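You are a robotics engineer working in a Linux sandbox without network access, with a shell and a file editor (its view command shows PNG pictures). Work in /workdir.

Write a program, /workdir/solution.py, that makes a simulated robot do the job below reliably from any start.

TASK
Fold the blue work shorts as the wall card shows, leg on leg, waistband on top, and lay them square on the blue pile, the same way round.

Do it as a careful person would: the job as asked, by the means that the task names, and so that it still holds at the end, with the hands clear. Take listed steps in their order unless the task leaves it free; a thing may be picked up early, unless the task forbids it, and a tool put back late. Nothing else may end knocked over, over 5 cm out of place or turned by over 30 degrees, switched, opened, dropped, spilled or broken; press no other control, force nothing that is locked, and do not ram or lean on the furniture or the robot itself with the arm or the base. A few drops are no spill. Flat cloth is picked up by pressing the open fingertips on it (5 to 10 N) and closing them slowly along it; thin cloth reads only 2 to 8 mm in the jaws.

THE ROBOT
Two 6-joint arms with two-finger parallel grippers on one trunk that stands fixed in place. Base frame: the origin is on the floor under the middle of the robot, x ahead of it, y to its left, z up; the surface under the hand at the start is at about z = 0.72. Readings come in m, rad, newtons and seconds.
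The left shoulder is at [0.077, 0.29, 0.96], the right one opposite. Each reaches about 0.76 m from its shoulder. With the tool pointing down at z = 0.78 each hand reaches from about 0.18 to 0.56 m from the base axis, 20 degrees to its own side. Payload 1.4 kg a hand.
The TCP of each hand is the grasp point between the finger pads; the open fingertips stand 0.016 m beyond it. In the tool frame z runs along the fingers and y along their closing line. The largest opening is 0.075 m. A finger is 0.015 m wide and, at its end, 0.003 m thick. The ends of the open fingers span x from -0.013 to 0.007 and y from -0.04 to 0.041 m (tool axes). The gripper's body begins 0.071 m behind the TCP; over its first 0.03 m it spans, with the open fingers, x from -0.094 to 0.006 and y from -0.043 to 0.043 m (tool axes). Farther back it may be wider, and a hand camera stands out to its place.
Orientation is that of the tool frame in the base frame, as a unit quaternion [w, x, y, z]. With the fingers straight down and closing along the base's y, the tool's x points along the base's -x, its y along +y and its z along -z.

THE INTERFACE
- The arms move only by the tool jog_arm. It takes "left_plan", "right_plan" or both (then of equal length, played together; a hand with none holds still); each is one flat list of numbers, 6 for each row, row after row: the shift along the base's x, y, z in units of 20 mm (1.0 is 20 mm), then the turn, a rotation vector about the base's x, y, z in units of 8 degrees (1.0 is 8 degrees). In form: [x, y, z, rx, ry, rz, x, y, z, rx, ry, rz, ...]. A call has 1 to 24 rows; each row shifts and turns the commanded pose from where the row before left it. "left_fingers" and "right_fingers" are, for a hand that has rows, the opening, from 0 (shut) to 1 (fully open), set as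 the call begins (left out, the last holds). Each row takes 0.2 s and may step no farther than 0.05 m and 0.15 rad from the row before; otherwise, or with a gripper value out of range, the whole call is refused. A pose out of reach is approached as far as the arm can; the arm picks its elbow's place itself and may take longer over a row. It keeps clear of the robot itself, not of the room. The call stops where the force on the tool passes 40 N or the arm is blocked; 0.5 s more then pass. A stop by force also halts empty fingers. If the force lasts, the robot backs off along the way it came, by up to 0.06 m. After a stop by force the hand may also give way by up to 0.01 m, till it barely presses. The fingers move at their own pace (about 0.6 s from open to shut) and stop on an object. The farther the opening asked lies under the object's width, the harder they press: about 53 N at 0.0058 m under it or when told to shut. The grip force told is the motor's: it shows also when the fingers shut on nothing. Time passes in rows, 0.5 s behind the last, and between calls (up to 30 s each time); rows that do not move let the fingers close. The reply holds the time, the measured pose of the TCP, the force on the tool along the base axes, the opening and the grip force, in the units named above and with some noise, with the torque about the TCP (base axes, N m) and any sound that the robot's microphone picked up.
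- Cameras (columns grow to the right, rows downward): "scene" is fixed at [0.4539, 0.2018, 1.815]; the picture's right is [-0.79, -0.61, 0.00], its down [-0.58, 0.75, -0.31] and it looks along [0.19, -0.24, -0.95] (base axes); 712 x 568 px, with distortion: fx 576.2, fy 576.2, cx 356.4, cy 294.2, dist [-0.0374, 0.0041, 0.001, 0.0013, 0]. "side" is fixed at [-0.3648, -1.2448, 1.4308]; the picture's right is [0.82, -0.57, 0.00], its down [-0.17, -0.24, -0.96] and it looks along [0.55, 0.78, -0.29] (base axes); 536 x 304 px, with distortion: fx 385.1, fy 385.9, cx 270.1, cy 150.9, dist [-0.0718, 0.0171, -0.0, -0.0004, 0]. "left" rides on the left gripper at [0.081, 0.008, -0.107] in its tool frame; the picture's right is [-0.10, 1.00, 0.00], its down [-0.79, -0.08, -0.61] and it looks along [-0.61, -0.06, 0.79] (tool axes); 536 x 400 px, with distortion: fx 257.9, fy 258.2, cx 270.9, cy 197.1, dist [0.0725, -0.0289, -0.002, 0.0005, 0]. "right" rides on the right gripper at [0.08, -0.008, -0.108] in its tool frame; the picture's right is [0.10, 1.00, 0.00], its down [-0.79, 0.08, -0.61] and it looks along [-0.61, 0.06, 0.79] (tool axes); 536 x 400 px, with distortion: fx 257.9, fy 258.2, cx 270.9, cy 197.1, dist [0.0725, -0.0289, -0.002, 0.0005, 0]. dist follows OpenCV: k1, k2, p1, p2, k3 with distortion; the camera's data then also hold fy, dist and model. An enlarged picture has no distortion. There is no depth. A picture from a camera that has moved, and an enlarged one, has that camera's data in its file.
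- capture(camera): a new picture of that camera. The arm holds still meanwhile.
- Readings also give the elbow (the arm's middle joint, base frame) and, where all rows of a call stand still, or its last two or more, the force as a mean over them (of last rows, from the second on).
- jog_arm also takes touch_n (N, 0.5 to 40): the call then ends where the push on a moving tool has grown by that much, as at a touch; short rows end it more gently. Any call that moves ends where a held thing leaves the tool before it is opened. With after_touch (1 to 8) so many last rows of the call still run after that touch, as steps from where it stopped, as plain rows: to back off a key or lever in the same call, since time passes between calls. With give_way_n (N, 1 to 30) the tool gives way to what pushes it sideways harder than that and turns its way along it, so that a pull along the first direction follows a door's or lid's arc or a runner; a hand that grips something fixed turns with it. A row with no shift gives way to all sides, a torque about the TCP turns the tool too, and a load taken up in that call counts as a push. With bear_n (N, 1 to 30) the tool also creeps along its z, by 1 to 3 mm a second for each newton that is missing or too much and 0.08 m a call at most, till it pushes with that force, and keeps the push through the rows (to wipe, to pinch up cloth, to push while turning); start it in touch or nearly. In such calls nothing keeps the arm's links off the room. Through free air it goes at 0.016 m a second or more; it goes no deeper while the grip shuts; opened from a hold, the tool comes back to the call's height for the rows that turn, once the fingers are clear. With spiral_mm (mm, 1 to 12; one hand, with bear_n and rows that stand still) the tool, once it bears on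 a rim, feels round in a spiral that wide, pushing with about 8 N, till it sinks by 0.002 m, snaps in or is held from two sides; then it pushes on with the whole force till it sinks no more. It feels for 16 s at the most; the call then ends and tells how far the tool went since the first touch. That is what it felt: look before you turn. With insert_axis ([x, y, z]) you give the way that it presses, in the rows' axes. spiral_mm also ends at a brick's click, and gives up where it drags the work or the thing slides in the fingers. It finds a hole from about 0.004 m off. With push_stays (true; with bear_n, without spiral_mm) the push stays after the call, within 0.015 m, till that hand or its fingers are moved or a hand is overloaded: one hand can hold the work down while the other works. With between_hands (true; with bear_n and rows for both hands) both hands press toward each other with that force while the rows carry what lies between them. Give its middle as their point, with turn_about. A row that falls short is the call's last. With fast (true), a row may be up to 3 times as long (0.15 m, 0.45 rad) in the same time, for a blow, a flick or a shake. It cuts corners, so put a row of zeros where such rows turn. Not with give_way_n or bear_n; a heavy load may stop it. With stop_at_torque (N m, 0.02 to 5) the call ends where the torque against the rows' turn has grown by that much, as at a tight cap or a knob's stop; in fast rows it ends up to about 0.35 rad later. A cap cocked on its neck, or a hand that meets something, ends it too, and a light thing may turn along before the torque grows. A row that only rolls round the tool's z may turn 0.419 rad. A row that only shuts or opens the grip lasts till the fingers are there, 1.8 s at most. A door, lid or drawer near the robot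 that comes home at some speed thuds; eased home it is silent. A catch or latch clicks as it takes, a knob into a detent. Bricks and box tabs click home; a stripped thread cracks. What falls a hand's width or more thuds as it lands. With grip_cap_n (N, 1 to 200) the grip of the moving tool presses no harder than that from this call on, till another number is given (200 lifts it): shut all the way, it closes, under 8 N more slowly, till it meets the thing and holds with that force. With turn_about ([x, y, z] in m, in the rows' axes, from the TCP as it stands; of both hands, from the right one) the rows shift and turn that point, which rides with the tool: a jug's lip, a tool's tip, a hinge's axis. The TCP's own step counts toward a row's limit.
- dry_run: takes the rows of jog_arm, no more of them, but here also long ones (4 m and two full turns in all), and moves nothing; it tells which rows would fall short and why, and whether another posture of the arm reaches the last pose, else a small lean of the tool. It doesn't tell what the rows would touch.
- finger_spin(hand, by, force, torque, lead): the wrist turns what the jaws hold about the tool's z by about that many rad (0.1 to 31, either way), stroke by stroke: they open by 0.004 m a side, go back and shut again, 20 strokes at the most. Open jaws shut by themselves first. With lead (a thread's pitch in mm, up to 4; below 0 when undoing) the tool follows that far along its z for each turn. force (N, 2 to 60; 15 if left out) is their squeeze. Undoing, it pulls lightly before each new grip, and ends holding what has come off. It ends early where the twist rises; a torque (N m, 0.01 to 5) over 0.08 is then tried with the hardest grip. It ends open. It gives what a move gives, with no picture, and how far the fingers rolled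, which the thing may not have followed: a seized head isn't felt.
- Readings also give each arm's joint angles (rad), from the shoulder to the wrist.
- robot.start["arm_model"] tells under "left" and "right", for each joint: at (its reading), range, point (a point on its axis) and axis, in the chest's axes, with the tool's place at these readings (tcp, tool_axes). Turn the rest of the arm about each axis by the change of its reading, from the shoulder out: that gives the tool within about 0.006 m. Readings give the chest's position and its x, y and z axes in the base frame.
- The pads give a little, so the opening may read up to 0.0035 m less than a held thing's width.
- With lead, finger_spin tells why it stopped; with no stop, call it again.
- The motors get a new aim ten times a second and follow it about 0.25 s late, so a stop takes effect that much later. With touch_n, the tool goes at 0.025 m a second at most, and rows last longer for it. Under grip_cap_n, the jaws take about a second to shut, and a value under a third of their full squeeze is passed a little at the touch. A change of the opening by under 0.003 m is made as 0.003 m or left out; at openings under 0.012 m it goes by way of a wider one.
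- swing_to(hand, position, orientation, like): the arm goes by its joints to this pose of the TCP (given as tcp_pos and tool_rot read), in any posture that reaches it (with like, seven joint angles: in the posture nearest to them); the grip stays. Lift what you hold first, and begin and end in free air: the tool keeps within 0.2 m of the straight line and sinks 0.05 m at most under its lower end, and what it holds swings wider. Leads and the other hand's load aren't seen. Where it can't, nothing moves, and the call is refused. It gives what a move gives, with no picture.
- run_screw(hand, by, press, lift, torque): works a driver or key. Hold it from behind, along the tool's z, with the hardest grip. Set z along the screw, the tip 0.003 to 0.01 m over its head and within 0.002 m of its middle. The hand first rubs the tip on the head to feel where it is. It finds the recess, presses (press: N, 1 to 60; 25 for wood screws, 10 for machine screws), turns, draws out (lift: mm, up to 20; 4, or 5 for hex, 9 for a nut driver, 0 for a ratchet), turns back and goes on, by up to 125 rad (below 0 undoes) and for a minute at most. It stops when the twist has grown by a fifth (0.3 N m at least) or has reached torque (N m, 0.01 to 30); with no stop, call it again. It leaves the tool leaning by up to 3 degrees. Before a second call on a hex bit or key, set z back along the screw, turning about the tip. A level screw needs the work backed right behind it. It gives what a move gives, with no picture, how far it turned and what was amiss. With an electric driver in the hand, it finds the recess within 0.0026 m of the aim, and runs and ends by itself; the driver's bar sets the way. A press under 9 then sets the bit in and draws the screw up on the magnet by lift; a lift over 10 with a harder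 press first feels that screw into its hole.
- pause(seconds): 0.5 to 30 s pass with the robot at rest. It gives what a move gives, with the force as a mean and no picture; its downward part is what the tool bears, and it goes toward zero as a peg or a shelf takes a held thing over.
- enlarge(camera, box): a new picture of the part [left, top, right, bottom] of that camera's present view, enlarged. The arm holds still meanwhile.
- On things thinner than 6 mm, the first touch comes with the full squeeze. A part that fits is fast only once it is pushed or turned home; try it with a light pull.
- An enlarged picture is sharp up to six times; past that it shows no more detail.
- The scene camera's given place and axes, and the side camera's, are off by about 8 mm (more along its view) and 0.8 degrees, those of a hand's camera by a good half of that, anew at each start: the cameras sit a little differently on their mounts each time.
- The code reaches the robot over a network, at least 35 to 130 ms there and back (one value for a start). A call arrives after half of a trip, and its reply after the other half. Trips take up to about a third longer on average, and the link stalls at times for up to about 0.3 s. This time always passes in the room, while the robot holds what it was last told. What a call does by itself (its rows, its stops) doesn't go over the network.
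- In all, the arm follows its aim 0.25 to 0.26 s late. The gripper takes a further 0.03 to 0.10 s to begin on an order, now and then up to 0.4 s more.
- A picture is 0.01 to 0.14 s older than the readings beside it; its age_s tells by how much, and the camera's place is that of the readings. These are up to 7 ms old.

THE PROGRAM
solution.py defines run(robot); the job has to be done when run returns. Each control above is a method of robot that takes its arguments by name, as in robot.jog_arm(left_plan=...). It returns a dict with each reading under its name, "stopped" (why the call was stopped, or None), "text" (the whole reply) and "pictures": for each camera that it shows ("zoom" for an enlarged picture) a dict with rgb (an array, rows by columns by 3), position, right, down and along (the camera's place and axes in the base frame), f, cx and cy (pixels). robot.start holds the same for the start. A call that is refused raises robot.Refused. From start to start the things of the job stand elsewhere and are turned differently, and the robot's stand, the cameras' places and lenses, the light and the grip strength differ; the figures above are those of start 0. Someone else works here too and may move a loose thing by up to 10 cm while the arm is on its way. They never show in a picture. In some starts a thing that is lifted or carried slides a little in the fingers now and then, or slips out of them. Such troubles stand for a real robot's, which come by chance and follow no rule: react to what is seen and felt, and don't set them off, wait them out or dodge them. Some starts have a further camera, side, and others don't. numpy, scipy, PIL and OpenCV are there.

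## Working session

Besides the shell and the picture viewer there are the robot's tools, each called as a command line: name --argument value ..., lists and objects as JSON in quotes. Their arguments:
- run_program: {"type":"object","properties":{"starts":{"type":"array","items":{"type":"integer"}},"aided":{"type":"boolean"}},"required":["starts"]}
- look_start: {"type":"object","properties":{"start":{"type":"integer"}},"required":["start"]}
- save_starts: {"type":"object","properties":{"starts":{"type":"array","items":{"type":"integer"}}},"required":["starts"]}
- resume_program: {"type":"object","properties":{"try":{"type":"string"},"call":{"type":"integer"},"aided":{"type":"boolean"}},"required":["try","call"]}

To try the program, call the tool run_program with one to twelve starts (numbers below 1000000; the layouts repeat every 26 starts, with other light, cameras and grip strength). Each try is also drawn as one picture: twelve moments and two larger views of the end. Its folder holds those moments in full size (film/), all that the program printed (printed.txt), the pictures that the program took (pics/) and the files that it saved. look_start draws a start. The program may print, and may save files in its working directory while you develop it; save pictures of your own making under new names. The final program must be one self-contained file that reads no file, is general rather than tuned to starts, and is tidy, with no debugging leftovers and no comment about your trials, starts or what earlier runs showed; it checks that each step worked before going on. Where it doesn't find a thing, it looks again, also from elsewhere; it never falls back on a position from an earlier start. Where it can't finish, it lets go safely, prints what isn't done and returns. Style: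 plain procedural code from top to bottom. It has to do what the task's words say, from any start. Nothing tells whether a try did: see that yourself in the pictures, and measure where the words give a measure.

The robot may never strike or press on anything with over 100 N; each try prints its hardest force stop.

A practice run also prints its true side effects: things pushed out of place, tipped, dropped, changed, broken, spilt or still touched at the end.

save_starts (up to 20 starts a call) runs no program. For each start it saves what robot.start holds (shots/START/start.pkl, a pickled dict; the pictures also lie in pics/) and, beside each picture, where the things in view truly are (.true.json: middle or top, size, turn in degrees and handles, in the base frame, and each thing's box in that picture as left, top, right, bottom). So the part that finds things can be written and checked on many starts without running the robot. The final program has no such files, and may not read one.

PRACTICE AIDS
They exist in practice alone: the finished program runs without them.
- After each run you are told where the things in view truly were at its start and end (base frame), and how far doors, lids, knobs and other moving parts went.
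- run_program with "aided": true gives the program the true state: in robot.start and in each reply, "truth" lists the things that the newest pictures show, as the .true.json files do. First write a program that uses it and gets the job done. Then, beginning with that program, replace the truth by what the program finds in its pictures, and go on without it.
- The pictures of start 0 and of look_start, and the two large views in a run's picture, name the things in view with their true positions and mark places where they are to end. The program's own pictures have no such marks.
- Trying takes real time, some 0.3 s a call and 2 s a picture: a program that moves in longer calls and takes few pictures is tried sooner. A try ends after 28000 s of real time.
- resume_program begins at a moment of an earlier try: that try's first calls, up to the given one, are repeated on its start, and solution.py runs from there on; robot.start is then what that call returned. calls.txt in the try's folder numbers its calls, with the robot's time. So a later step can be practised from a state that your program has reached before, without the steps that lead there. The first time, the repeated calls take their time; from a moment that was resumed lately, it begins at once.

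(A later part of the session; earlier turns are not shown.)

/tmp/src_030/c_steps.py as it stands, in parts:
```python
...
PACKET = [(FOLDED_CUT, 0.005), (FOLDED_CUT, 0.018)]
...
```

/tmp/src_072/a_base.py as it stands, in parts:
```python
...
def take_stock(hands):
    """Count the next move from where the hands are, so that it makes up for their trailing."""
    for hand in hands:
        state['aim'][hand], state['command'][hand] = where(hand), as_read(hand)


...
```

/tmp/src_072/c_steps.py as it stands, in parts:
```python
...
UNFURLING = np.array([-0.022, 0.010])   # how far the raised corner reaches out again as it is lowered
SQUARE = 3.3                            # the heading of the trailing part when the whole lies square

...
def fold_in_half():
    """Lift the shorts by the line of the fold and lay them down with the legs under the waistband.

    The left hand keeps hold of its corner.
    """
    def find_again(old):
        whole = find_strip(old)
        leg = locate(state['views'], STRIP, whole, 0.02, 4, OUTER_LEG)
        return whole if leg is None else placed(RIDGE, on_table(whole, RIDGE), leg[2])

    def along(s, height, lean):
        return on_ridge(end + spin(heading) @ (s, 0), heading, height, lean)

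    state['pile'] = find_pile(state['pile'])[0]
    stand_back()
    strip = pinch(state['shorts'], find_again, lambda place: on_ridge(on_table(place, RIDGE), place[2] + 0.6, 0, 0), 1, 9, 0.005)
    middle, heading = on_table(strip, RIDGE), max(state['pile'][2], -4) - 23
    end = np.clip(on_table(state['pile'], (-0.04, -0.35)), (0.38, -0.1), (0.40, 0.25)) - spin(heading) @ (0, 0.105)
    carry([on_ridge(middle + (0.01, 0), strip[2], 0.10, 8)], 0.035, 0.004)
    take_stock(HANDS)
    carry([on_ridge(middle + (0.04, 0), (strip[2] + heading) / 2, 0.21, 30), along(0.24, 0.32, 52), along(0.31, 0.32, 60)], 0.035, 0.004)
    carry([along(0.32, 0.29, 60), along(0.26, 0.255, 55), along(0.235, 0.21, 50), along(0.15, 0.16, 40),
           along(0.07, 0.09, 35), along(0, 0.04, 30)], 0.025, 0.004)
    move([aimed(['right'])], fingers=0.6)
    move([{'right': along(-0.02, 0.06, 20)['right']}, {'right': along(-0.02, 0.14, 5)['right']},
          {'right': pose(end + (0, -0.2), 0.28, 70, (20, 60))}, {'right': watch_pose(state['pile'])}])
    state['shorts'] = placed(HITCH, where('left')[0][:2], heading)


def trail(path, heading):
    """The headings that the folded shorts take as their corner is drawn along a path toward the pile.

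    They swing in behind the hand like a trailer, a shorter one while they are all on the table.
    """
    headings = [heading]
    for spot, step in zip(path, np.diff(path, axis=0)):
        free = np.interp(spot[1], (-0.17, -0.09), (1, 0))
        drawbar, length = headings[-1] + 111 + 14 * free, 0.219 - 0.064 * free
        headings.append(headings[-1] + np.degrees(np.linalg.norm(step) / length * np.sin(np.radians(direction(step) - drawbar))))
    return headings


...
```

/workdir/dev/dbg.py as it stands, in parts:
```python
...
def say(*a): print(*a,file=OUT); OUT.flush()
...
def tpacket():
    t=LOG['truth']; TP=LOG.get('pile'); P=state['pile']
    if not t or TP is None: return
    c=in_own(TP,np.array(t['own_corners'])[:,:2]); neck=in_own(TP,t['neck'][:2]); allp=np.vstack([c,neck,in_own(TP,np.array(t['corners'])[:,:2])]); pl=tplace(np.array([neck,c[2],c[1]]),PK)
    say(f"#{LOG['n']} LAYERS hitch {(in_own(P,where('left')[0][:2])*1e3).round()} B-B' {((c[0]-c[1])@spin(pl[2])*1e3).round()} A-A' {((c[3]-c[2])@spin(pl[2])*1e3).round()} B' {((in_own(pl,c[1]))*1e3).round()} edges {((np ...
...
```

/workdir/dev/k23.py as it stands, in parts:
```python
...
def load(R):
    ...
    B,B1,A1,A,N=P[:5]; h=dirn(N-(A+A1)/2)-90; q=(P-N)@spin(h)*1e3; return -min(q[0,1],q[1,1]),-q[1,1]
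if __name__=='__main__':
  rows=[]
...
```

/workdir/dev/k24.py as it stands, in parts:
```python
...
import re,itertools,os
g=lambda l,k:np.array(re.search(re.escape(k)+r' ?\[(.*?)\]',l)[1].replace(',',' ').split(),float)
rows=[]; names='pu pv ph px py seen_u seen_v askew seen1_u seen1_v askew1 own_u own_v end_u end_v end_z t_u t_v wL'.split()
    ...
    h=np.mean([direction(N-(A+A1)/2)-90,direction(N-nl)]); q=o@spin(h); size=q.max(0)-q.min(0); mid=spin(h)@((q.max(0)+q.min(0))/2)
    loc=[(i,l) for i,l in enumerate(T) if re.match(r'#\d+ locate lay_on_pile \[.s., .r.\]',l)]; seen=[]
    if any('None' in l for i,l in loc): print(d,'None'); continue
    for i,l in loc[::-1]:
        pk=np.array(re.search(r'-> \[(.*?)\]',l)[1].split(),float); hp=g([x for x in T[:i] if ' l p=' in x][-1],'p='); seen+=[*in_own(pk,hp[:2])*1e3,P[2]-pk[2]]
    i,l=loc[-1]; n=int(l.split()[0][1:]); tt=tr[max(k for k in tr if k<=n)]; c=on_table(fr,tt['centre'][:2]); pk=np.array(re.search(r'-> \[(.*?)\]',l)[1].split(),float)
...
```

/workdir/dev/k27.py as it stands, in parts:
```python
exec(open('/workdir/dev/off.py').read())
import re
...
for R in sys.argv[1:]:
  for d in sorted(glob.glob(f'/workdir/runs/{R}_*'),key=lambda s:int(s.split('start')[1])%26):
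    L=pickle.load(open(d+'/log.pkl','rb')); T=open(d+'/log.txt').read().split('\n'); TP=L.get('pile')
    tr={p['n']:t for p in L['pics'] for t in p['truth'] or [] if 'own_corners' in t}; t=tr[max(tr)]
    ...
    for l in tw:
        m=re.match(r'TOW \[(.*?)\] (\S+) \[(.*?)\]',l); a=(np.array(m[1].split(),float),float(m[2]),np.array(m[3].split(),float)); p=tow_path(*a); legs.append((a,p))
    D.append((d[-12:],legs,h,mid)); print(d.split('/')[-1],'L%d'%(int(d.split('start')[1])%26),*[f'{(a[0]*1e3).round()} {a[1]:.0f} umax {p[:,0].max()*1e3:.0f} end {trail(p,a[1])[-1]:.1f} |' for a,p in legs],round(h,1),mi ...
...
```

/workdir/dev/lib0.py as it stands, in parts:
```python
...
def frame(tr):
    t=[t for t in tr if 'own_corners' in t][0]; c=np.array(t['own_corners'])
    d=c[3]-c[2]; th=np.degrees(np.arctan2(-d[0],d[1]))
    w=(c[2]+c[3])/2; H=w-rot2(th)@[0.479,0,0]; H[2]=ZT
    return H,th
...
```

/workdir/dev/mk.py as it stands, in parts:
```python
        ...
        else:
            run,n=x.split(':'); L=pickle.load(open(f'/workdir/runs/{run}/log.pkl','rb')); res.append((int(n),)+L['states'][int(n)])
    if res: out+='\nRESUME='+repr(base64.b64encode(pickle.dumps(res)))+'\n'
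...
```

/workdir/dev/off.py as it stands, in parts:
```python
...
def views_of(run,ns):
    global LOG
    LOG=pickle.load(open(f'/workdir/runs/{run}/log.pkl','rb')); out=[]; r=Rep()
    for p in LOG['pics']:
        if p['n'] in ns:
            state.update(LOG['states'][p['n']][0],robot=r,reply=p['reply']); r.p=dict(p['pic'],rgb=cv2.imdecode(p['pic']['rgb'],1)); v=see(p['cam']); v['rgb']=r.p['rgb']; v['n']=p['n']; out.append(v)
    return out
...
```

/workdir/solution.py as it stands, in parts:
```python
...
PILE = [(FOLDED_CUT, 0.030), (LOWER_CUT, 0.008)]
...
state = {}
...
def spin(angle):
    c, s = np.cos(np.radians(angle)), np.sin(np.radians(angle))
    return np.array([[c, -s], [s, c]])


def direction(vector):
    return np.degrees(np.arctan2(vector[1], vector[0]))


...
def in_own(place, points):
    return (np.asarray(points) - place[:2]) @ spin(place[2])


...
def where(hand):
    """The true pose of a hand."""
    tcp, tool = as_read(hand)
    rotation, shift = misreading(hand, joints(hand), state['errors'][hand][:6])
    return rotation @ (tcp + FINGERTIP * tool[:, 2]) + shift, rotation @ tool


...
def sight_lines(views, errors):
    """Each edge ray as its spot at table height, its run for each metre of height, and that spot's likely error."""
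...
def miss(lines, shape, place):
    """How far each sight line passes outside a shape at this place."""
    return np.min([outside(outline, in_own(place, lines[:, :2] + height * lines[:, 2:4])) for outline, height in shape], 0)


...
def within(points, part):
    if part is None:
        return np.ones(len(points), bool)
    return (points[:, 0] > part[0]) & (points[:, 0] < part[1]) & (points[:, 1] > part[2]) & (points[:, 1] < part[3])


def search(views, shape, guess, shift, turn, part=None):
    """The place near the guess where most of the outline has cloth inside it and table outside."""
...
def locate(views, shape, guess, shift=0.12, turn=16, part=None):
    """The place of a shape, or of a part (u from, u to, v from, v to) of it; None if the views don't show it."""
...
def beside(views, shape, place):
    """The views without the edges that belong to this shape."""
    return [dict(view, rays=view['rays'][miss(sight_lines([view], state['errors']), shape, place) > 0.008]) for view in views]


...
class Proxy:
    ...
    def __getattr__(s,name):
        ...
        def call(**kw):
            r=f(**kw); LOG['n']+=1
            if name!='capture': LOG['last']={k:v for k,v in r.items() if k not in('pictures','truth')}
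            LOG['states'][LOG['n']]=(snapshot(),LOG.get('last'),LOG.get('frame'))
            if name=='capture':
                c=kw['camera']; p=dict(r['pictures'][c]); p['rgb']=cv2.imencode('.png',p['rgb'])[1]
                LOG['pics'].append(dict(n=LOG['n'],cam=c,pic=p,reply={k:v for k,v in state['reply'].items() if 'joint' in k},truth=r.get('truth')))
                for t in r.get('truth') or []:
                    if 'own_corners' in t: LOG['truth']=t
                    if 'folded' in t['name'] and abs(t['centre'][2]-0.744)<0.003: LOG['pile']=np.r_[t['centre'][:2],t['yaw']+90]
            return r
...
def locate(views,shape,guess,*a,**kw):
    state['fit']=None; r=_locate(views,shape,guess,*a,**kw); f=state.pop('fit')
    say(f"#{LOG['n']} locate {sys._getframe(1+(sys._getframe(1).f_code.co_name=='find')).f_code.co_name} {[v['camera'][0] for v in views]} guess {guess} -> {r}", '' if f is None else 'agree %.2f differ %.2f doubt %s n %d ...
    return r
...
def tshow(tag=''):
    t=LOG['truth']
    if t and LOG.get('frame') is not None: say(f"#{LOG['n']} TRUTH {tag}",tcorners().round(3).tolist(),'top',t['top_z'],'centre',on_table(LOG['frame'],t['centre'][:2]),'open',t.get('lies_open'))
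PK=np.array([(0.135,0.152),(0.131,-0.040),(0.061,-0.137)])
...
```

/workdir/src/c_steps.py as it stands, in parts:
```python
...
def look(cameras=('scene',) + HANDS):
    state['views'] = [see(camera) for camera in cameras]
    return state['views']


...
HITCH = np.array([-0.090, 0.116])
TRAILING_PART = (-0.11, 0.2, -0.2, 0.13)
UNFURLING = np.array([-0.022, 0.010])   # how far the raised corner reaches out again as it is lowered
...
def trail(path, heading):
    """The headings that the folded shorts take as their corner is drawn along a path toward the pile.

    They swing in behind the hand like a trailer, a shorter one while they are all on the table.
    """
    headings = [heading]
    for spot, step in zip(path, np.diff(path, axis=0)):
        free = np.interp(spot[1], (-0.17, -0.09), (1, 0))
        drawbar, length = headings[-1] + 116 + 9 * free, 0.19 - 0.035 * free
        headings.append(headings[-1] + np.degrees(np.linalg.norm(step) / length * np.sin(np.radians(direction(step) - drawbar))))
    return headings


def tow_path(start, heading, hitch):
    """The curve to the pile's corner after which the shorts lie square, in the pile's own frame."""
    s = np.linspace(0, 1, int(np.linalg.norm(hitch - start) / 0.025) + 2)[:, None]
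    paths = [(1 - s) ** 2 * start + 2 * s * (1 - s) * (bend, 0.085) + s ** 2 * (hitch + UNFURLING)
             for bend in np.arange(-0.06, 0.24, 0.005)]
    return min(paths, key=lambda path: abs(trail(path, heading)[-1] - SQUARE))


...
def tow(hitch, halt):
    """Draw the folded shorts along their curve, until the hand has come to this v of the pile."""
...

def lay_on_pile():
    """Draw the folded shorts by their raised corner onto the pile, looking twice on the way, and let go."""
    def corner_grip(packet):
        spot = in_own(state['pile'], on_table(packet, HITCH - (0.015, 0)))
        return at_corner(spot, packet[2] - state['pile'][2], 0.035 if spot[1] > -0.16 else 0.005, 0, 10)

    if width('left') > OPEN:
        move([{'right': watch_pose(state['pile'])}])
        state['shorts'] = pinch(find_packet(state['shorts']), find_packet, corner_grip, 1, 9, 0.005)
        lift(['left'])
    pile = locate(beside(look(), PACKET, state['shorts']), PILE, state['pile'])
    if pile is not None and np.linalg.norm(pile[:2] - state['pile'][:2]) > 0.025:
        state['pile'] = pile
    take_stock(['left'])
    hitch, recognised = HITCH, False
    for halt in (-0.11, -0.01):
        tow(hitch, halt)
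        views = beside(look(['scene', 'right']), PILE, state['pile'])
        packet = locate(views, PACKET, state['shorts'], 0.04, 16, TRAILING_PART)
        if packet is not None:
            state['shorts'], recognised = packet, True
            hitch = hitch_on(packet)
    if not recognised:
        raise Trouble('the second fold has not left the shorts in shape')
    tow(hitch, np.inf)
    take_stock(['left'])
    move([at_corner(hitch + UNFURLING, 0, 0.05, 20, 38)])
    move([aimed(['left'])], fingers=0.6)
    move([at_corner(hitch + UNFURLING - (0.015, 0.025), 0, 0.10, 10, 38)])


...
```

```bash
cd /workdir && python - <<'E'
p='src/c_steps.py'; s=open('/tmp/src_072/c_steps.py').read()
s=s.replace("SQUARE = 3.3 ","SQUARE = 4.5 ").replace("headings[-1] + 111 + 14 * free, 0.219 - 0.064 * free","headings[-1] + 116 + 9 * free, 0.19 - 0.035 * free").replace("place[2] + 0.6, 0, 0)","place[2] + 0.3, 0, 0)")
open(p,'w').write(s)
E
python dev/mk.py final; diff solution.py /tmp/final_2.py
cat > dev/k28.py <<'E'
"measurable features for the final placing"
exec(open('/workdir/dev/off.py').read())
import re,itertools,os
from multiprocessing import Pool
g=lambda l,k:np.array(re.search(re.escape(k)+r' ?\[(.*?)\]',l)[1].replace(',',' ').split(),float)
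def one(d):
    r=d.split('/')[-1]; L=pickle.load(open(d+'/log.pkl','rb')); T=open(d+'/log.txt').read().split('\n'); TP=L.get('pile')
    tr={p['n']:t for p in L['pics'] for t in p['truth'] or [] if 'own_corners' in t}; t=tr[max(tr)]
    if t['lies_open']>0.4: return
    P=L['states'][max(L['states'])][0]['pile']
    o=in_own(TP,np.array(t['own_corners']+[t['neck']]+t['corners'])[:,:2])*1e3; B,B1,A1,A,N=o[:5]; K=o[5:]; nl=K[np.argmin(K[:,0]-K[:,1])]
    h=np.mean([direction(N-(A+A1)/2)-90,direction(N-nl)]); q=o@spin(h); size=q.max(0)-q.min(0); mid=spin(h)@((q.max(0)+q.min(0))/2)
    loc=[(i,l) for i,l in enumerate(T) if re.match(r'#\d+ locate lay_on_pile \[.s., .r.\]',l)]
    if len(loc)!=2 or any('None' in l for i,l in loc): return
    F={}
    n=int([l for l in T if ' locate find_pile ' in l][-1].split()[0][1:]); V=views_of(r,range(n-4,n+1))
    for nm,vs in (('Ps',V[:1]),('Pl',[V[1],V[3]]),('Pr',V[2:3])):
        p=locate(vs,PILE,P,0.03,6); F[nm+'_u'],F[nm+'_v']=(np.nan,np.nan) if p is None else in_own(P,p[:2])*1e3
    for k,(i,l) in enumerate(loc):
        n=int(l.split()[0][1:]); pk=np.array(re.search(r'-> \[(.*?)\]',l)[1].split(),float); V=beside(views_of(r,[n-1,n]),PILE,P); hp=g([x for x in T[:i] if ' l p=' in x][-1],'p=')
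        F[f'seen{k}_u'],F[f'seen{k}_v']=in_own(pk,hp[:2])*1e3; F[f'askew{k}']=P[2]-pk[2]
        for nm,vs in (('s',V[:1]),('r',V[1:])):
            p=locate(vs,PACKET,pk,0.02,6,TRAILING_PART); F[f'{nm}{k}_u'],F[f'{nm}{k}_v']=(np.nan,np.nan) if p is None else in_own(pk,p[:2])*1e3
        lines=sight_lines(V[:1],state['errors']); sp=in_own(pk,lines[:,:2]+0.011*lines[:,2:4]); m=miss(lines,PACKET,pk); ok=np.abs(m)<0.03
        for nm,part in (('eL',(0.02,0.14,0.12,0.2)),('eR',(-0.1,0.05,-0.2,-0.11)),('eW',(0.12,0.2,-0.03,0.14)),('eF',(-0.2,-0.1,-0.1,0.05))):
            w=ok&within(sp,part); F[f'{nm}{k}']=np.median(m[w])*1e3 if w.sum()>3 else np.nan
    own=np.array(re.findall(r'\[(.*?)\]',[l for l in T if l.startswith('TOW')][-1])[1].split(),float)*1e3; F['own_u'],F['own_v']=own
    F['px'],F['py'],F['ph']=P*(1e3,1e3,1)
    return r,F,(*mid,h,size[1]-317)
if __name__=='__main__':
    ds=[d for R in sys.argv[1:] for d in sorted(glob.glob(f'/workdir/runs/{R}_*'))]
    out=[x for x in Pool(4).map(one,ds) if x]; pickle.dump(out,open('/tmp/k28.pkl','wb'))
E
cat > dev/k29.py <<'E'
import pickle,itertools,numpy as np
np.set_printoptions(precision=2,suppress=True,linewidth=200)
out=pickle.load(open('/tmp/k28.pkl','rb')); names=list(out[0][1]); X=np.array([[o[1][n] for n in names] for o in out]); Y=np.array([o[2] for o in out])
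print(len(X)); print('; '.join(f'{n} {np.nanmean(x):.0f}±{np.nanstd(x):.1f}({np.isnan(x).sum()})' for n,x in zip(names,X.T)))
X=np.where(np.isnan(X),np.nanmean(X,0),X)
for j,nm,own in ((1,'v','own_v'),(0,'u','own_u')):
  y=Y[:,j]-X[:,names.index(own)]; print(nm,'now',Y[:,j].std().round(2))
  use=[k for k,n in enumerate(names) if not n.startswith('own')]
  for m in (1,2,3,4):
    res=[]
    for c in itertools.combinations(use,m):
        A=np.c_[X[:,c]-X[:,c].mean(0),np.ones(len(y))]; Q=np.linalg.qr(A)[0]; e=y-Q@(Q.T@y); res.append(((e/(1-(Q**2).sum(1))).std(),c))
    for a,c in sorted(res)[:3]:
        A=np.c_[X[:,c]-X[:,c].mean(0),np.ones(len(y))]; print('  ',round(a,2),[names[k] for k in c],-np.linalg.lstsq(A,y,rcond=None)[0])
E
nproc; time python dev/k28.py 052 062 063 069 072 075 && python dev/k29.py
```

```text
594c594
< SQUARE = 4.5                            # the heading of the trailing part when the whole lies square
---
> SQUARE = 3.3                            # the heading of the trailing part when the whole lies square
786c786
<     strip = pinch(state['shorts'], find_again, lambda place: on_ridge(on_table(place, RIDGE), place[2] + 0.3, 0, 0), 1, 9, 0.005)
---
>     strip = pinch(state['shorts'], find_again, lambda place: on_ridge(on_table(place, RIDGE), place[2] + 0.6, 0, 0), 1, 9, 0.005)
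808c808
<         drawbar, length = headings[-1] + 116 + 9 * free, 0.19 - 0.035 * free
---
>         drawbar, length = headings[-1] + 111 + 14 * free, 0.219 - 0.064 * free
2
58
Ps_u 1±1.3(4); Ps_v -0±4.7(4); Pl_u -1±0.9(2); Pl_v 1±3.3(2); Pr_u 2±5.0(18); Pr_v 9±9.0(18); seen0_u -86±7.2(0); seen0_v 110±9.2(0); askew0 38±9.4(0); s0_u -0±2.2(4); s0_v -2±2.1(4); r0_u 1±3.4(0); r0_v 3±2.4(0); eL0 -15±5.3(1); eR0 2±2.9(1); eW0 -1±2.6(0); eF0 -2±9.8(5); seen1_u -88±7.5(0); seen1_v 117±10.3(0); askew1 31±7.2(0); s1_u -1±2.1(0); s1_v -1±1.3(0); r1_u 2±3.7(2); r1_v 4±2.4(2); eL1 -14±5.8(1); eR1 1±1.7(2); eW1 -2±2.2(0); eF1 -1±8.0(8); own_u -89±4.5(0); own_v 117±9.1(0); px 402±47.3(0); py 524±63.1(0); ph 1±5.6(0)
v now 7.16
   7.75 ['seen1_v'] [  0.69 117.66]
   8.33 ['seen0_v'] [  0.71 117.66]
   9.11 ['Pl_v'] [  1.64 117.66]
   6.52 ['seen1_v', 'px'] [  0.82  -0.09 117.66]
   7.08 ['Pr_v', 'seen1_v'] [  0.52   0.9  117.66]
   7.08 ['seen1_v', 'r1_u'] [  0.82  -0.96 117.66]
   6.01 ['Pr_v', 'seen1_v', 'px'] [  0.43   0.98  -0.08 117.66]
   6.06 ['Pl_v', 'seen1_v', 'px'] [  0.81   0.71  -0.09 117.66]
   6.14 ['seen1_v', 'r1_u', 'px'] [  0.89  -0.7   -0.08 117.66]
   5.59 ['Pl_v', 'Pr_v', 'seen1_v', 'px'] [  0.74   0.4    0.87  -0.08 117.66]
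   5.69 ['Pr_v', 'seen1_v', 'r1_u', 'px'] [  0.39   1.03  -0.61  -0.07 117.66]
   5.69 ['Ps_v', 'Pl_v', 'seen1_v', 'px'] [  0.6    0.79   0.86  -0.08 117.66]
u now 5.21
   5.79 ['seen1_u'] [  0.56 -89.46]
   5.86 ['seen0_u'] [  0.56 -89.46]
   6.4 ['askew1'] [ -0.45 -89.46]
   5.13 ['askew0', 'seen1_u'] [ -0.3    0.52 -89.46]
   5.13 ['seen1_u', 'askew1'] [  0.52  -0.39 -89.46]
   5.25 ['seen0_u', 'askew1'] [  0.52  -0.39 -89.46]
   4.77 ['askew0', 'seen1_u', 'py'] [ -0.3    0.48  -0.03 -89.46]
   4.81 ['seen1_u', 'askew1', 'py'] [  0.48  -0.38  -0.03 -89.46]
   4.85 ['seen0_u', 'askew1', 'py'] [  0.49  -0.37  -0.03 -89.46]
   4.48 ['Ps_v', 'Pl_v', 'seen1_v', 'px'] [  0.86  -1.17   0.57  -0.06 -89.46]
   4.55 ['Ps_v', 'Pl_v', 'askew0', 'seen1_v'] [  0.92  -1.08  -0.3    0.44 -89.46]
   4.61 ['s0_u', 'seen1_u', 'askew1', 'py'] [  0.7    0.45  -0.41  -0.04 -89.46]
real	0m22.188s
user	0m39.488s
sys	0m2.874s
```

```bash
cd /workdir && cat > dev/k30.py <<'E'
"right overhang in the last scene picture against the truth"
exec(open('/workdir/dev/off.py').read())
import re
from multiprocessing import Pool
def one(d):
    r=d.split('/')[-1]; L=pickle.load(open(d+'/log.pkl','rb')); T=open(d+'/log.txt').read().split('\n'); TP=L.get('pile')
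    tr={p['n']:t for p in L['pics'] for t in p['truth'] or [] if 'own_corners' in t}; t=tr[max(tr)]
    if t['lies_open']>0.4: return
    P=L['states'][max(L['states'])][0]['pile']
    o=in_own(TP,np.array(t['own_corners']+[t['neck']]+t['corners'])[:,:2])*1e3; B,B1,A1,A,N=o[:5]; K=o[5:]; nl=K[np.argmin(K[:,0]-K[:,1])]
    h=np.mean([direction(N-(A+A1)/2)-90,direction(N-nl)]); q=o@spin(h); size=q.max(0)-q.min(0); mid=spin(h)@((q.max(0)+q.min(0))/2)
    n=int([l for l in T if ' locate find_pile ' in l][-1].split()[0][1:]); V=views_of(r,range(n-4,n+1)); Ps=locate(V[:1],PILE,P,0.03,6)
    n=max(p['n'] for p in L['pics'] if p['cam']=='scene'); V=views_of(r,[n]); lines=sight_lines(V,state['errors']); out=[]
    for pl in (P,Ps):
        if pl is None: out+=[np.nan]*2; continue
        sp=in_own(pl,lines[:,:2]+0.035*lines[:,2:4]); w=within(sp,(-0.08,0.04,-0.2,-0.11)); m=miss(lines,PILE,pl)
        out+=[np.median(sp[w,1])*1e3 if w.sum()>3 else np.nan,np.median(m[w])*1e3 if w.sum()>3 else np.nan]
    own=np.array(re.findall(r'\[(.*?)\]',[l for l in T if l.startswith('TOW')][-1])[1].split(),float)*1e3
    return r,[*out,own[1],min(B[1],B1[1]),max(N[1],nl[1]),mid[1],size[1]-317,np.median(lines[w,2:4]@spin(P[2])[:,1])]
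if __name__=='__main__':
    ds=[d for R in sys.argv[1:] for d in sorted(glob.glob(f'/workdir/runs/{R}_*'))]
    out=[x for x in Pool(2).map(one,ds) if x]; pickle.dump(out,open('/tmp/k30.pkl','wb'))
    print('edge(P) miss(P) edge(Ps) miss(Ps) own | right left mid size run')
    for r,x in sorted(out,key=lambda o:o[1][7])[::2]: print(r,' '.join(f'{v:6.0f}' for v in x[:-1]),round(x[-1],2))
E
python dev/k30.py 052 062 063 069 072 075
```

```text
edge(P) miss(P) edge(Ps) miss(Ps) own | right left mid size run
075_start325   -163      7   -171     15    104   -174    131    -22    -14 -0.34
062_start9   -172     11   -173     12    126   -178    149    -17     -3 -0.54
062_start35   -163      8   -164      8    125   -172    149    -12      1 -0.33
069_start219   -158      6   -161      9    121   -169    154     -9     -4 -0.18
062_start23   -160      1   -160      1    122   -170    158     -9      4 -0.43
075_start337    nan    nan    nan    nan    124   -169    161     -7     15 -0.0
072_start313   -158      6   -157      5    116   -166    156     -5      5 -0.2
072_start323   -150     -6   -155     -0    106   -163    157     -5      2 -0.32
062_start18   -162      4   -159      2    124   -167    161     -5      5 -0.33
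063_start18   -158      2   -156     -0    124   -158    156     -4    -14 -0.34
063_start41   -154     -0   -154     -1    114   -157    153     -2     -7 -0.27
072_start330   -155      1   -153     -1    121   -156    156     -2    -11 -0.25
072_start337    nan    nan    nan    nan    118   -155    152     -1    -10 nan
072_start335   -154      1   -154      1    136   -163    166     -0      4 -0.22
052_start34   -154     -2   -155     -2    122   -163    167     -0      7 -0.36
063_start24   -152      0   -151     -1    118   -153    156      0    -15 -0.19
062_start45   -152     -3   -154     -1     97   -144    159      1    -20 -0.29
052_start54   -155      1   -154     -0    116   -155    167      1     -0 -0.26
063_start32   -154     -0   -151     -3    118   -153    156      2     -9 -0.33
072_start322   -152     -6   -156     -2     98   -153    152      2     -8 -0.45
052_start53   -162     -0   -161     -2    126   -160    166      3      8 -0.57
062_start21   -156     -4   -158     -2    111   -147    156      5    -12 -0.5
052_start61   -165      9   -156     -0    136   -159    170      5     14 -0.32
075_start315   -153     -1   -153     -1    122   -156    178      6     11 -0.26
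052_start33   -152     -2   -151     -2    105   -146    160      6    -10 -0.31
075_start335   -152      0   -151     -1    129   -151    173      7      4 -0.22
072_start315   -153     -1   -153     -1    114   -142    161      8    -16 -0.26
069_start263   -150      0   -150     -0    118   -141    165      9    -13 -0.13
072_start331   -154     -2   -156     -0    112   -140    158     11    -17 -0.33
numpy/_core/fromnumeric.py:3860: RuntimeWarning: Mean of empty slice.
  return _methods._mean(a, axis=axis, dtype=dtype,
numpy/_core/_methods.py:144: RuntimeWarning: invalid value encountered in scalar divide
  ret = ret.dtype.type(ret / rcount)
```

```bash
cd /workdir && cat > /tmp/c.py <<'E'
exec(open('/workdir/dev/off.py').read())
import re
from multiprocessing import Pool
def one(d):
    r=d.split('/')[-1]; T=open(d+'/log.txt').read().split('\n')
    l=[l for l in T if re.match(r'#\d+ locate lay_on_pile \[.s., .l., .r.\]',l)]
    if not l: return
    n=int(l[-1].split()[0][1:]); V=views_of(r,[n-2]); P=state['pile']; a=locate(beside(V,PACKET,state['shorts']),PILE,P,0.03,6)
    n=int([l for l in T if ' locate find_pile ' in l][-1].split()[0][1:]); V=views_of(r,range(n-4,n+1)); b=locate(V[:1],PILE,P,0.03,6)
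    return r,[np.nan if p is None else in_own(P,p[:2])[1]*1e3 for p in (a,b)]
if __name__=='__main__':
    out=[x for x in Pool(2).map(one,[d for R in ('052','062','063','072') for d in sorted(glob.glob(f'/workdir/runs/{R}_*'))]) if x]
    x=np.array([o[1] for o in out]); print(len(x),np.isnan(x).sum(0),np.nanmean(x[:,0]-x[:,1]),np.nanstd(x[:,0]-x[:,1])); print([o for o in out if np.isnan(o[1]).any() or abs(o[1][0]-o[1][1])>2.5])
    print([o[0] for o in pickle.load(open('/tmp/k30.pkl','rb')) if np.isnan(o[1][0])])
E
python /tmp/c.py; python -c "
import cv2,numpy as np,glob
ims=[]
for d in ('072_start337','072_start314','063_start24'):
    fs=sorted(glob.glob('runs/'+d+'/pics/*scene.png')); ims.append(cv2.resize(cv2.imread(fs[-1]),(427,341)))
cv2.imwrite('out/a.png',np.clip(np.hstack(ims)*1.3,0,255).astype(np.uint8))"
```

```text
48 [3 3] -1.0723923222796075 1.191558675386406
[('052_start39', [np.float64(7.1984679636976585), np.float64(10.598551787553614)]), ('062_start0', [nan, nan]), ('062_start11', [np.float64(2.4536017231674294), np.float64(5.482177026437292)]), ('062_start45', [np.float64(-0.43445816605673465), np.float64(2.229302600475309)]), ('063_start11', [np.float64(2.1569855878274655), np.float64(5.209809913233166)]), ('063_start36', [nan, nan]), ('063_start39', [np.float64(5.615252137312222), np.float64(9.207559278530749)]), ('063_start45', [np.float64(-0.14444366239308445), np.float64(2.524130102186919)]), ('072_start322', [np.float64(0.7654591324067908), np.float64(3.7519946374086444)]), ('072_start323', [np.float64(1.8782252061835274), np.float64(5.436073312777108)]), ('072_start337', [nan, nan])]
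['062_start0', '063_start36', '072_start337', '075_start337']
```

View /workdir/out/a.png

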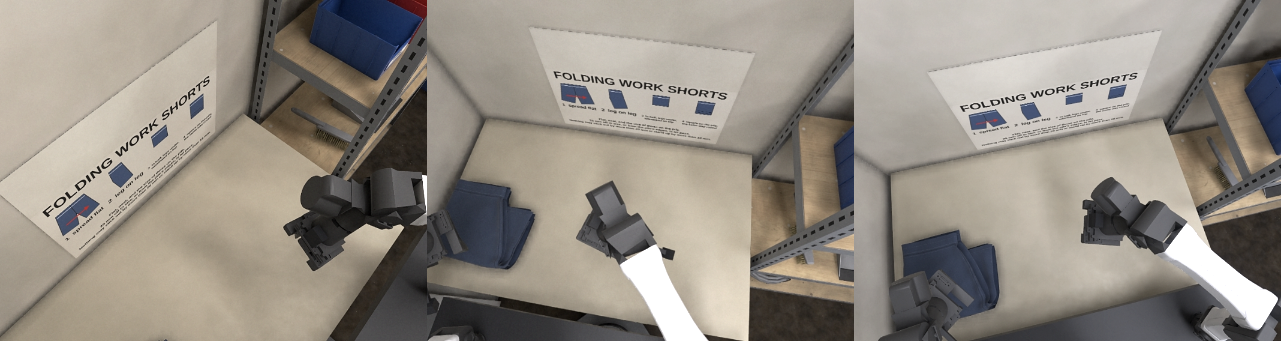

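```bash
cd /workdir && python - <<'E'
p='src/c_steps.py'; s=open(p).read()
s=s.replace("""SQUARE = 4.5 ""","""LAST_PULL = np.array([-0.012, 0.025])   # the straight end of the way onto the pile
SQUARE = 4.5 """)
s=s.replace('''    """The curve to the pile's corner after which the shorts lie square, in the pile's own frame."""''','''    """The curve to the start of the last pull after which the shorts lie square, in the pile's own frame."""''')
s=s.replace("2 * s * (1 - s) * (bend, 0.085) + s ** 2 * (hitch + UNFURLING)","2 * s * (1 - s) * (bend, 0.06) + s ** 2 * (hitch + UNFURLING - LAST_PULL)")
s=s.replace('''def lay_on_pile():
    """Draw the folded shorts by their raised corner onto the pile, looking twice on the way, and let go."""''','''def centred(hitch, pile):
    """The hitch, corrected by how far the trailing edge still overhangs the pile as the scene camera has placed it."""
    lines = sight_lines(look(['scene']), state['errors'])
    spots = in_own(pile, lines[:, :2] + 0.035 * lines[:, 2:4])
    edge = spots[within(spots, (-0.08, 0.04, -0.22, -0.11)), 1]
    if len(edge) < 5:
        return hitch
    to_go = hitch + UNFURLING - in_own(state['pile'], where('left')[0][:2])
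    overhang = -0.147 - np.median(edge) - to_go[1]
    return hitch + (0, np.clip(0.8 * overhang - 0.6 * (hitch - HITCH)[1], -0.018, 0.025))


def lay_on_pile():
    """Draw the folded shorts by their raised corner onto the pile, looking on the way, and let go."""''')
s=s.replace("""    pile = locate(beside(look(), PACKET, state['shorts']), PILE, state['pile'])
    if pile is not None and np.linalg.norm(pile[:2] - state['pile'][:2]) > 0.025:
        state['pile'] = pile
""","""    views = beside(look(), PACKET, state['shorts'])
    pile = locate(views, PILE, state['pile'])
    if pile is not None and np.linalg.norm(pile[:2] - state['pile'][:2]) > 0.025:
        state['pile'] = pile
    from_above = locate(views[:1], PILE, state['pile'], 0.03, 6)
""")
s=s.replace("""    tow(hitch, np.inf)
    take_stock(['left'])
""","""    tow(hitch, np.inf)
    if from_above is not None:
        hitch = centred(hitch, from_above)
    take_stock(['left'])
""")
open(p,'w').write(s)
E
cat > dev/q3.py <<'E'
_centred=centred
def centred(hitch,pile):
    r=_centred(hitch,pile); tpacket()
    lines = sight_lines(state['views'], state['errors']); spots = in_own(pile, lines[:, :2] + 0.035 * lines[:, 2:4]); w=within(spots, (-0.08, 0.04, -0.22, -0.11))
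    to_go = hitch + UNFURLING - in_own(state['pile'], where('left')[0][:2])
    say('CENTRED',np.r_[hitch*1e3,(r-hitch)[1]*1e3,np.median(spots[w,1])*1e3,to_go*1e3,w.sum(),np.median(lines[w,2:4]@spin(pile[2])[:,1])*100,in_own(state['pile'],pile[:2])*1e3].round(1).tolist()); return r
E
python dev/mk.py dev dev/q3.py
```

```text
(no output)
```

run_program --starts '[325,323,315,331,317,321,335,330,322,314,332,329]' --aided true

```text
start 325: the program ran to its end; ended at 230 s after 173 calls; force stops 0; side effects: none; picture: runs/076_start325/film.png
truly, at the start (base frame, m): blue work shorts middle [0.462, -0.086, 0.723], its own corners (two of the hem, then the upper outer ends) [[0.215, 0.224, 0.726], [0.234, -0.41, 0.726], [0.709, -0.277, 0.727], [0.697, 0.115, 0.731]], the middle of its top edge [0.704, -0.079, 0.722], 100% lying open
truly, at the end (base frame, m): blue work shorts middle [0.315, 0.494, 0.761], its own corners (two of the hem, then the upper outer ends) [[0.388, 0.325, 0.757], [0.406, 0.337, 0.76], [0.473, 0.436, 0.757], [0.466, 0.446, 0.771]], the middle of its top edge [0.461, 0.63, 0.76], 31% lying open; folded blue work shorts middle [0.33, 0.48, 0.744], turned -86.0 degrees; folded blue work shorts middle [0.311, 0.478, 0.728], turned -89.0 degrees
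truly, parts that move: door lever turns from 0 (shut) to 40 (open) degrees: -0 at the start, -0 to -0 on the way, -0 at the end
The shorts lie folded on the pile.

start 323: the program ran to its end; ended at 239 s after 173 calls; force stops 0; side effects: none; picture: runs/076_start323/film.png
truly, at the start (base frame, m): blue work shorts middle [0.421, 0.045, 0.723], its own corners (two of the hem, then the upper outer ends) [[0.183, 0.362, 0.726], [0.183, -0.272, 0.726], [0.662, -0.154, 0.727], [0.662, 0.239, 0.731]], the middle of its top edge [0.663, 0.045, 0.722], 100% lying open; folded blue work shorts middle [0.394, 0.563, 0.744], turned -82.0 degrees; folded blue work shorts middle [0.376, 0.564, 0.728], turned -84.0 degrees
truly, at the end (base frame, m): blue work shorts middle [0.374, 0.575, 0.761], its own corners (two of the hem, then the upper outer ends) [[0.449, 0.411, 0.764], [0.5, 0.435, 0.758], [0.533, 0.536, 0.756], [0.525, 0.539, 0.772]], the middle of its top edge [0.504, 0.722, 0.768], 32% lying open; folded blue work shorts middle [0.394, 0.563, 0.744], turned -82.0 degrees; folded blue work shorts middle [0.376, 0.564, 0.728], turned -84.0 degrees
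truly, parts that move: door lever turns from 0 (shut) to 40 (open) degrees: -0 at the start, -0 to -0 on the way, -0 at the end
The shorts lie folded on the pile.

start 315: the program ran to its end; ended at 229 s after 173 calls; force stops 0; side effects: none; picture: runs/076_start315/film.png
truly, at the start (base frame, m): blue work shorts middle [0.477, 0.014, 0.723], its own corners (two of the hem, then the upper outer ends) [[0.225, 0.32, 0.726], [0.254, -0.314, 0.726], [0.727, -0.173, 0.727], [0.709, 0.219, 0.731]], the middle of its top edge [0.719, 0.025, 0.722], 100% lying open
truly, at the end (base frame, m): blue work shorts middle [0.48, 0.564, 0.761], its own corners (two of the hem, then the upper outer ends) [[0.525, 0.386, 0.753], [0.54, 0.382, 0.752], [0.619, 0.482, 0.755], [0.621, 0.498, 0.772]], the middle of its top edge [0.636, 0.679, 0.758], 31% lying open; folded blue work shorts middle [0.489, 0.534, 0.744], turned -99.0 degrees; folded blue work shorts middle [0.473, 0.544, 0.728], turned -102.0 degrees
truly, parts that move: door lever turns from 0 (shut) to 40 (open) degrees: -0 at the start, -0 to -0 on the way, -0 at the end
The shorts lie folded on the pile.

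start 331: the program ran to its end; ended at 223 s after 173 calls; force stops 0; side effects: none; picture: runs/076_start331/film.png
truly, at the start (base frame, m): blue work shorts middle [0.434, 0.077, 0.723], its own corners (two of the hem, then the upper outer ends) [[0.202, 0.398, 0.726], [0.191, -0.236, 0.726], [0.672, -0.126, 0.727], [0.679, 0.267, 0.731]], the middle of its top edge [0.676, 0.073, 0.722], 100% lying open
truly, at the end (base frame, m): blue work shorts middle [0.389, 0.621, 0.761], its own corners (two of the hem, then the upper outer ends) [[0.448, 0.445, 0.754], [0.493, 0.461, 0.746], [0.547, 0.57, 0.757], [0.541, 0.586, 0.771]], the middle of its top edge [0.527, 0.765, 0.758], 32% lying open; folded blue work shorts middle [0.406, 0.598, 0.744], turned -85.0 degrees; folded blue work shorts middle [0.387, 0.597, 0.728], turned -87.0 degrees
truly, parts that move: door lever turns from 0 (shut) to 40 (open) degrees: -0 at the start, -0 to -0 on the way, -0 at the end
The shorts lie folded on the pile.

start 317: the program ran to its end; ended at 234 s after 177 calls; force stops 0; side effects: none; picture: runs/076_start317/film.png
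truly, at the start (base frame, m): blue work shorts middle [0.548, 0.026, 0.723], its own corners (two of the hem, then the upper outer ends) [[0.315, 0.346, 0.727], [0.306, -0.288, 0.727], [0.787, -0.176, 0.727], [0.792, 0.217, 0.731]], the middle of its top edge [0.79, 0.022, 0.722], 100% lying open; folded blue work shorts middle [0.485, 0.569, 0.744], turned -93.0 degrees
truly, at the end (base frame, m): blue work shorts middle [0.483, 0.605, 0.76], its own corners (two of the hem, then the upper outer ends) [[0.518, 0.403, 0.761], [0.563, 0.427, 0.74], [0.64, 0.568, 0.752], [0.639, 0.576, 0.767]], the middle of its top edge [0.617, 0.754, 0.732], 33% lying open; folded blue work shorts middle [0.485, 0.569, 0.744], turned -93.0 degrees; folded blue work shorts middle [0.464, 0.572, 0.728], turned -96.0 degrees; door lever middle [0.039, 0.816, 1.021], turned to -0.0 degrees (shut 0.0, open 40.0)
truly, parts that move: door lever turns from 0 (shut) to 40 (open) degrees: -0 at the start, -0 to -0 on the way, -0 at the end
The shorts lie folded on the pile.

start 321: the program ran to its end; ended at 241 s after 173 calls; force stops 0; side effects: none; picture: runs/076_start321/film.png
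truly, at the start (base frame, m): blue work shorts middle [0.496, 0.024, 0.723], its own corners (two of the hem, then the upper outer ends) [[0.252, 0.336, 0.726], [0.264, -0.298, 0.726], [0.741, -0.17, 0.727], [0.733, 0.223, 0.731]], the middle of its top edge [0.738, 0.029, 0.722], 100% lying open
truly, at the end (base frame, m): blue work shorts middle [0.373, 0.611, 0.761], its own corners (two of the hem, then the upper outer ends) [[0.442, 0.434, 0.754], [0.455, 0.448, 0.763], [0.533, 0.564, 0.756], [0.524, 0.557, 0.766]], the middle of its top edge [0.521, 0.75, 0.768], 32% lying open; folded blue work shorts middle [0.388, 0.593, 0.744], turned -88.0 degrees; folded blue work shorts middle [0.369, 0.59, 0.728], turned -91.0 degrees; door lever middle [-0.011, 0.816, 1.021], turned to -0.0 degrees (shut 0.0, open 40.0)
truly, parts that move: door lever turns from 0 (shut) to 40 (open) degrees: -0 at the start, -0 to -0 on the way, -0 at the end
The shorts lie folded on the pile.

start 335: the program ran to its end; ended at 128 s after 100 calls; force stops 0; side effects: none; picture: runs/076_start335/film.png
truly, at the start (base frame, m): blue work shorts middle [0.418, 0.023, 0.723], its own corners (two of the hem, then the upper outer ends) [[0.174, 0.335, 0.726], [0.187, -0.299, 0.726], [0.664, -0.171, 0.726], [0.655, 0.222, 0.731]], the middle of its top edge [0.66, 0.028, 0.722], 100% lying open; folded blue work shorts middle [0.365, 0.561, 0.744], turned -99.0 degrees; folded blue work shorts middle [0.349, 0.571, 0.728], turned -102.0 degrees
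truly, at the end (base frame, m): blue work shorts middle [0.472, 0.046, 0.725], its own corners (two of the hem, then the upper outer ends) [[0.683, -0.156, 0.73], [0.665, -0.174, 0.722], [0.496, 0.286, 0.723], [0.495, 0.287, 0.735]], the middle of its top edge [0.308, 0.265, 0.737], 51% lying open; parts bin middle [0.57, -0.52, 1.093], turned -90.0 degrees
# 77 hover True ["left hand out of reach, approached as far as the arm can: row 12 (row 12: the arm would meet the robot's body; short by 0.004 m and 0.0 rad)", "right hand out of reach, approached as far as the arm can: row 12 (row 12: the arm would meet the robot's body; short by 0.014 m and 0.0 rad)"]
Not done: folding leg on leg, folding in half, laying square on the pile; the legs do not lie on each other.

start 330: the program ran to its end; ended at 230 s after 173 calls; force stops 0; side effects: none; picture: runs/076_start330/film.png
truly, at the start (base frame, m): blue work shorts middle [0.441, -0.081, 0.723], its own corners (two of the hem, then the upper outer ends) [[0.192, 0.227, 0.727], [0.214, -0.406, 0.727], [0.689, -0.271, 0.727], [0.675, 0.121, 0.731]], the middle of its top edge [0.683, -0.073, 0.722], 100% lying open; folded blue work shorts middle [0.366, 0.474, 0.744], turned -95.0 degrees
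truly, at the end (base frame, m): blue work shorts middle [0.362, 0.494, 0.761], its own corners (two of the hem, then the upper outer ends) [[0.418, 0.319, 0.754], [0.436, 0.322, 0.75], [0.509, 0.423, 0.755], [0.509, 0.43, 0.771]], the middle of its top edge [0.519, 0.615, 0.765], 31% lying open; folded blue work shorts middle [0.366, 0.474, 0.744], turned -95.0 degrees; folded blue work shorts middle [0.346, 0.48, 0.728], turned -97.0 degrees
truly, parts that move: door lever turns from 0 (shut) to 40 (open) degrees: -0 at the start, -0 to -0 on the way, -0 at the end
The shorts lie folded on the pile.

start 322: the program ran to its end; ended at 227 s after 173 calls; force stops 0; side effects: none; picture: runs/076_start322/film.png
truly, at the start (base frame, m): blue work shorts middle [0.441, -0.037, 0.723], its own corners (two of the hem, then the upper outer ends) [[0.216, 0.289, 0.726], [0.191, -0.345, 0.726], [0.675, -0.245, 0.727], [0.689, 0.148, 0.731]], the middle of its top edge [0.683, -0.046, 0.722], 100% lying open; folded blue work shorts middle [0.345, 0.532, 0.744], turned -87.0 degrees; folded blue work shorts middle [0.325, 0.53, 0.728], turned -90.0 degrees
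truly, at the end (base frame, m): blue work shorts middle [0.34, 0.555, 0.761], its own corners (two of the hem, then the upper outer ends) [[0.395, 0.372, 0.756], [0.432, 0.386, 0.75], [0.492, 0.497, 0.754], [0.49, 0.521, 0.773]], the middle of its top edge [0.473, 0.695, 0.754], 31% lying open; folded blue work shorts middle [0.345, 0.532, 0.744], turned -87.0 degrees; folded blue work shorts middle [0.325, 0.53, 0.728], turned -90.0 degrees
truly, parts that move: door lever turns from 0 (shut) to 40 (open) degrees: -0 at the start, -0 to -0 on the way, -0 at the end
The shorts lie folded on the pile.

start 314: the program ran to its end; ended at 225 s after 173 calls; force stops 0; side effects: none; picture: runs/076_start314/film.png
truly, at the start (base frame, m): blue work shorts middle [0.459, -0.123, 0.723], its own corners (two of the hem, then the upper outer ends) [[0.221, 0.194, 0.726], [0.222, -0.441, 0.726], [0.701, -0.321, 0.727], [0.7, 0.072, 0.731]], the middle of its top edge [0.701, -0.123, 0.722], 100% lying open
truly, at the end (base frame, m): blue work shorts middle [0.407, 0.47, 0.761], its own corners (two of the hem, then the upper outer ends) [[0.477, 0.293, 0.761], [0.497, 0.299, 0.761], [0.566, 0.431, 0.755], [0.559, 0.427, 0.77]], the middle of its top edge [0.546, 0.615, 0.769], 32% lying open; folded blue work shorts middle [0.419, 0.443, 0.744], turned -89.0 degrees; folded blue work shorts middle [0.4, 0.44, 0.728], turned -91.0 degrees; door lever middle [-0.011, 0.666, 1.021], turned to -0.0 degrees (shut 0.0, open 40.0)
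truly, parts that move: door lever turns from 0 (shut) to 40 (open) degrees: -0 at the start, -0 to -0 on the way, -0 at the end
The shorts lie folded on the pile.

start 332: the program ran to its end; ended at 221 s after 173 calls; force stops 0; side effects: none; picture: runs/076_start332/film.png
truly, at the start (base frame, m): blue work shorts middle [0.478, 0.015, 0.723], its own corners (two of the hem, then the upper outer ends) [[0.25, 0.339, 0.726], [0.23, -0.294, 0.726], [0.713, -0.191, 0.727], [0.725, 0.202, 0.731]], the middle of its top edge [0.72, 0.007, 0.722], 100% lying open; folded blue work shorts middle [0.434, 0.56, 0.744], turned -93.0 degrees
truly, at the end (base frame, m): blue work shorts middle [0.424, 0.587, 0.761], its own corners (two of the hem, then the upper outer ends) [[0.471, 0.4, 0.757], [0.507, 0.418, 0.751], [0.571, 0.521, 0.756], [0.57, 0.534, 0.771]], the middle of its top edge [0.576, 0.716, 0.759], 32% lying open; folded blue work shorts middle [0.434, 0.56, 0.744], turned -93.0 degrees; folded blue work shorts middle [0.414, 0.563, 0.728], turned -96.0 degrees; door lever middle [-0.011, 0.816, 1.021], turned to -0.0 degrees (shut 0.0, open 40.0)
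truly, parts that move: door lever turns from 0 (shut) to 40 (open) degrees: -0 at the start, -0 to -0 on the way, -0 at the end
The shorts lie folded on the pile.

start 329: the program ran to its end; ended at 224 s after 172 calls; force stops 0; side effects: none; picture: runs/076_start329/film.png
truly, at the start (base frame, m): blue work shorts middle [0.471, -0.055, 0.723], its own corners (two of the hem, then the upper outer ends) [[0.233, 0.262, 0.726], [0.233, -0.372, 0.726], [0.712, -0.254, 0.727], [0.712, 0.139, 0.731]], the middle of its top edge [0.713, -0.055, 0.722], 100% lying open; folded blue work shorts middle [0.441, 0.457, 0.744], turned -91.0 degrees; folded blue work shorts middle [0.421, 0.457, 0.728], turned -93.0 degrees
truly, at the end (base frame, m): blue work shorts middle [0.433, 0.497, 0.76], its own corners (two of the hem, then the upper outer ends) [[0.482, 0.298, 0.753], [0.505, 0.315, 0.761], [0.588, 0.459, 0.755], [0.588, 0.46, 0.768]], the middle of its top edge [0.568, 0.645, 0.739], 32% lying open; folded blue work shorts middle [0.441, 0.457, 0.744], turned -91.0 degrees; folded blue work shorts middle [0.421, 0.457, 0.728], turned -93.0 degrees; door lever middle [-0.011, 0.716, 1.021], turned to -0.0 degrees (shut 0.0, open 40.0)
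truly, parts that move: door lever turns from 0 (shut) to 40 (open) degrees: -0 at the start, -0 to -0 on the way, -0 at the end
The shorts lie folded on the pile.
```

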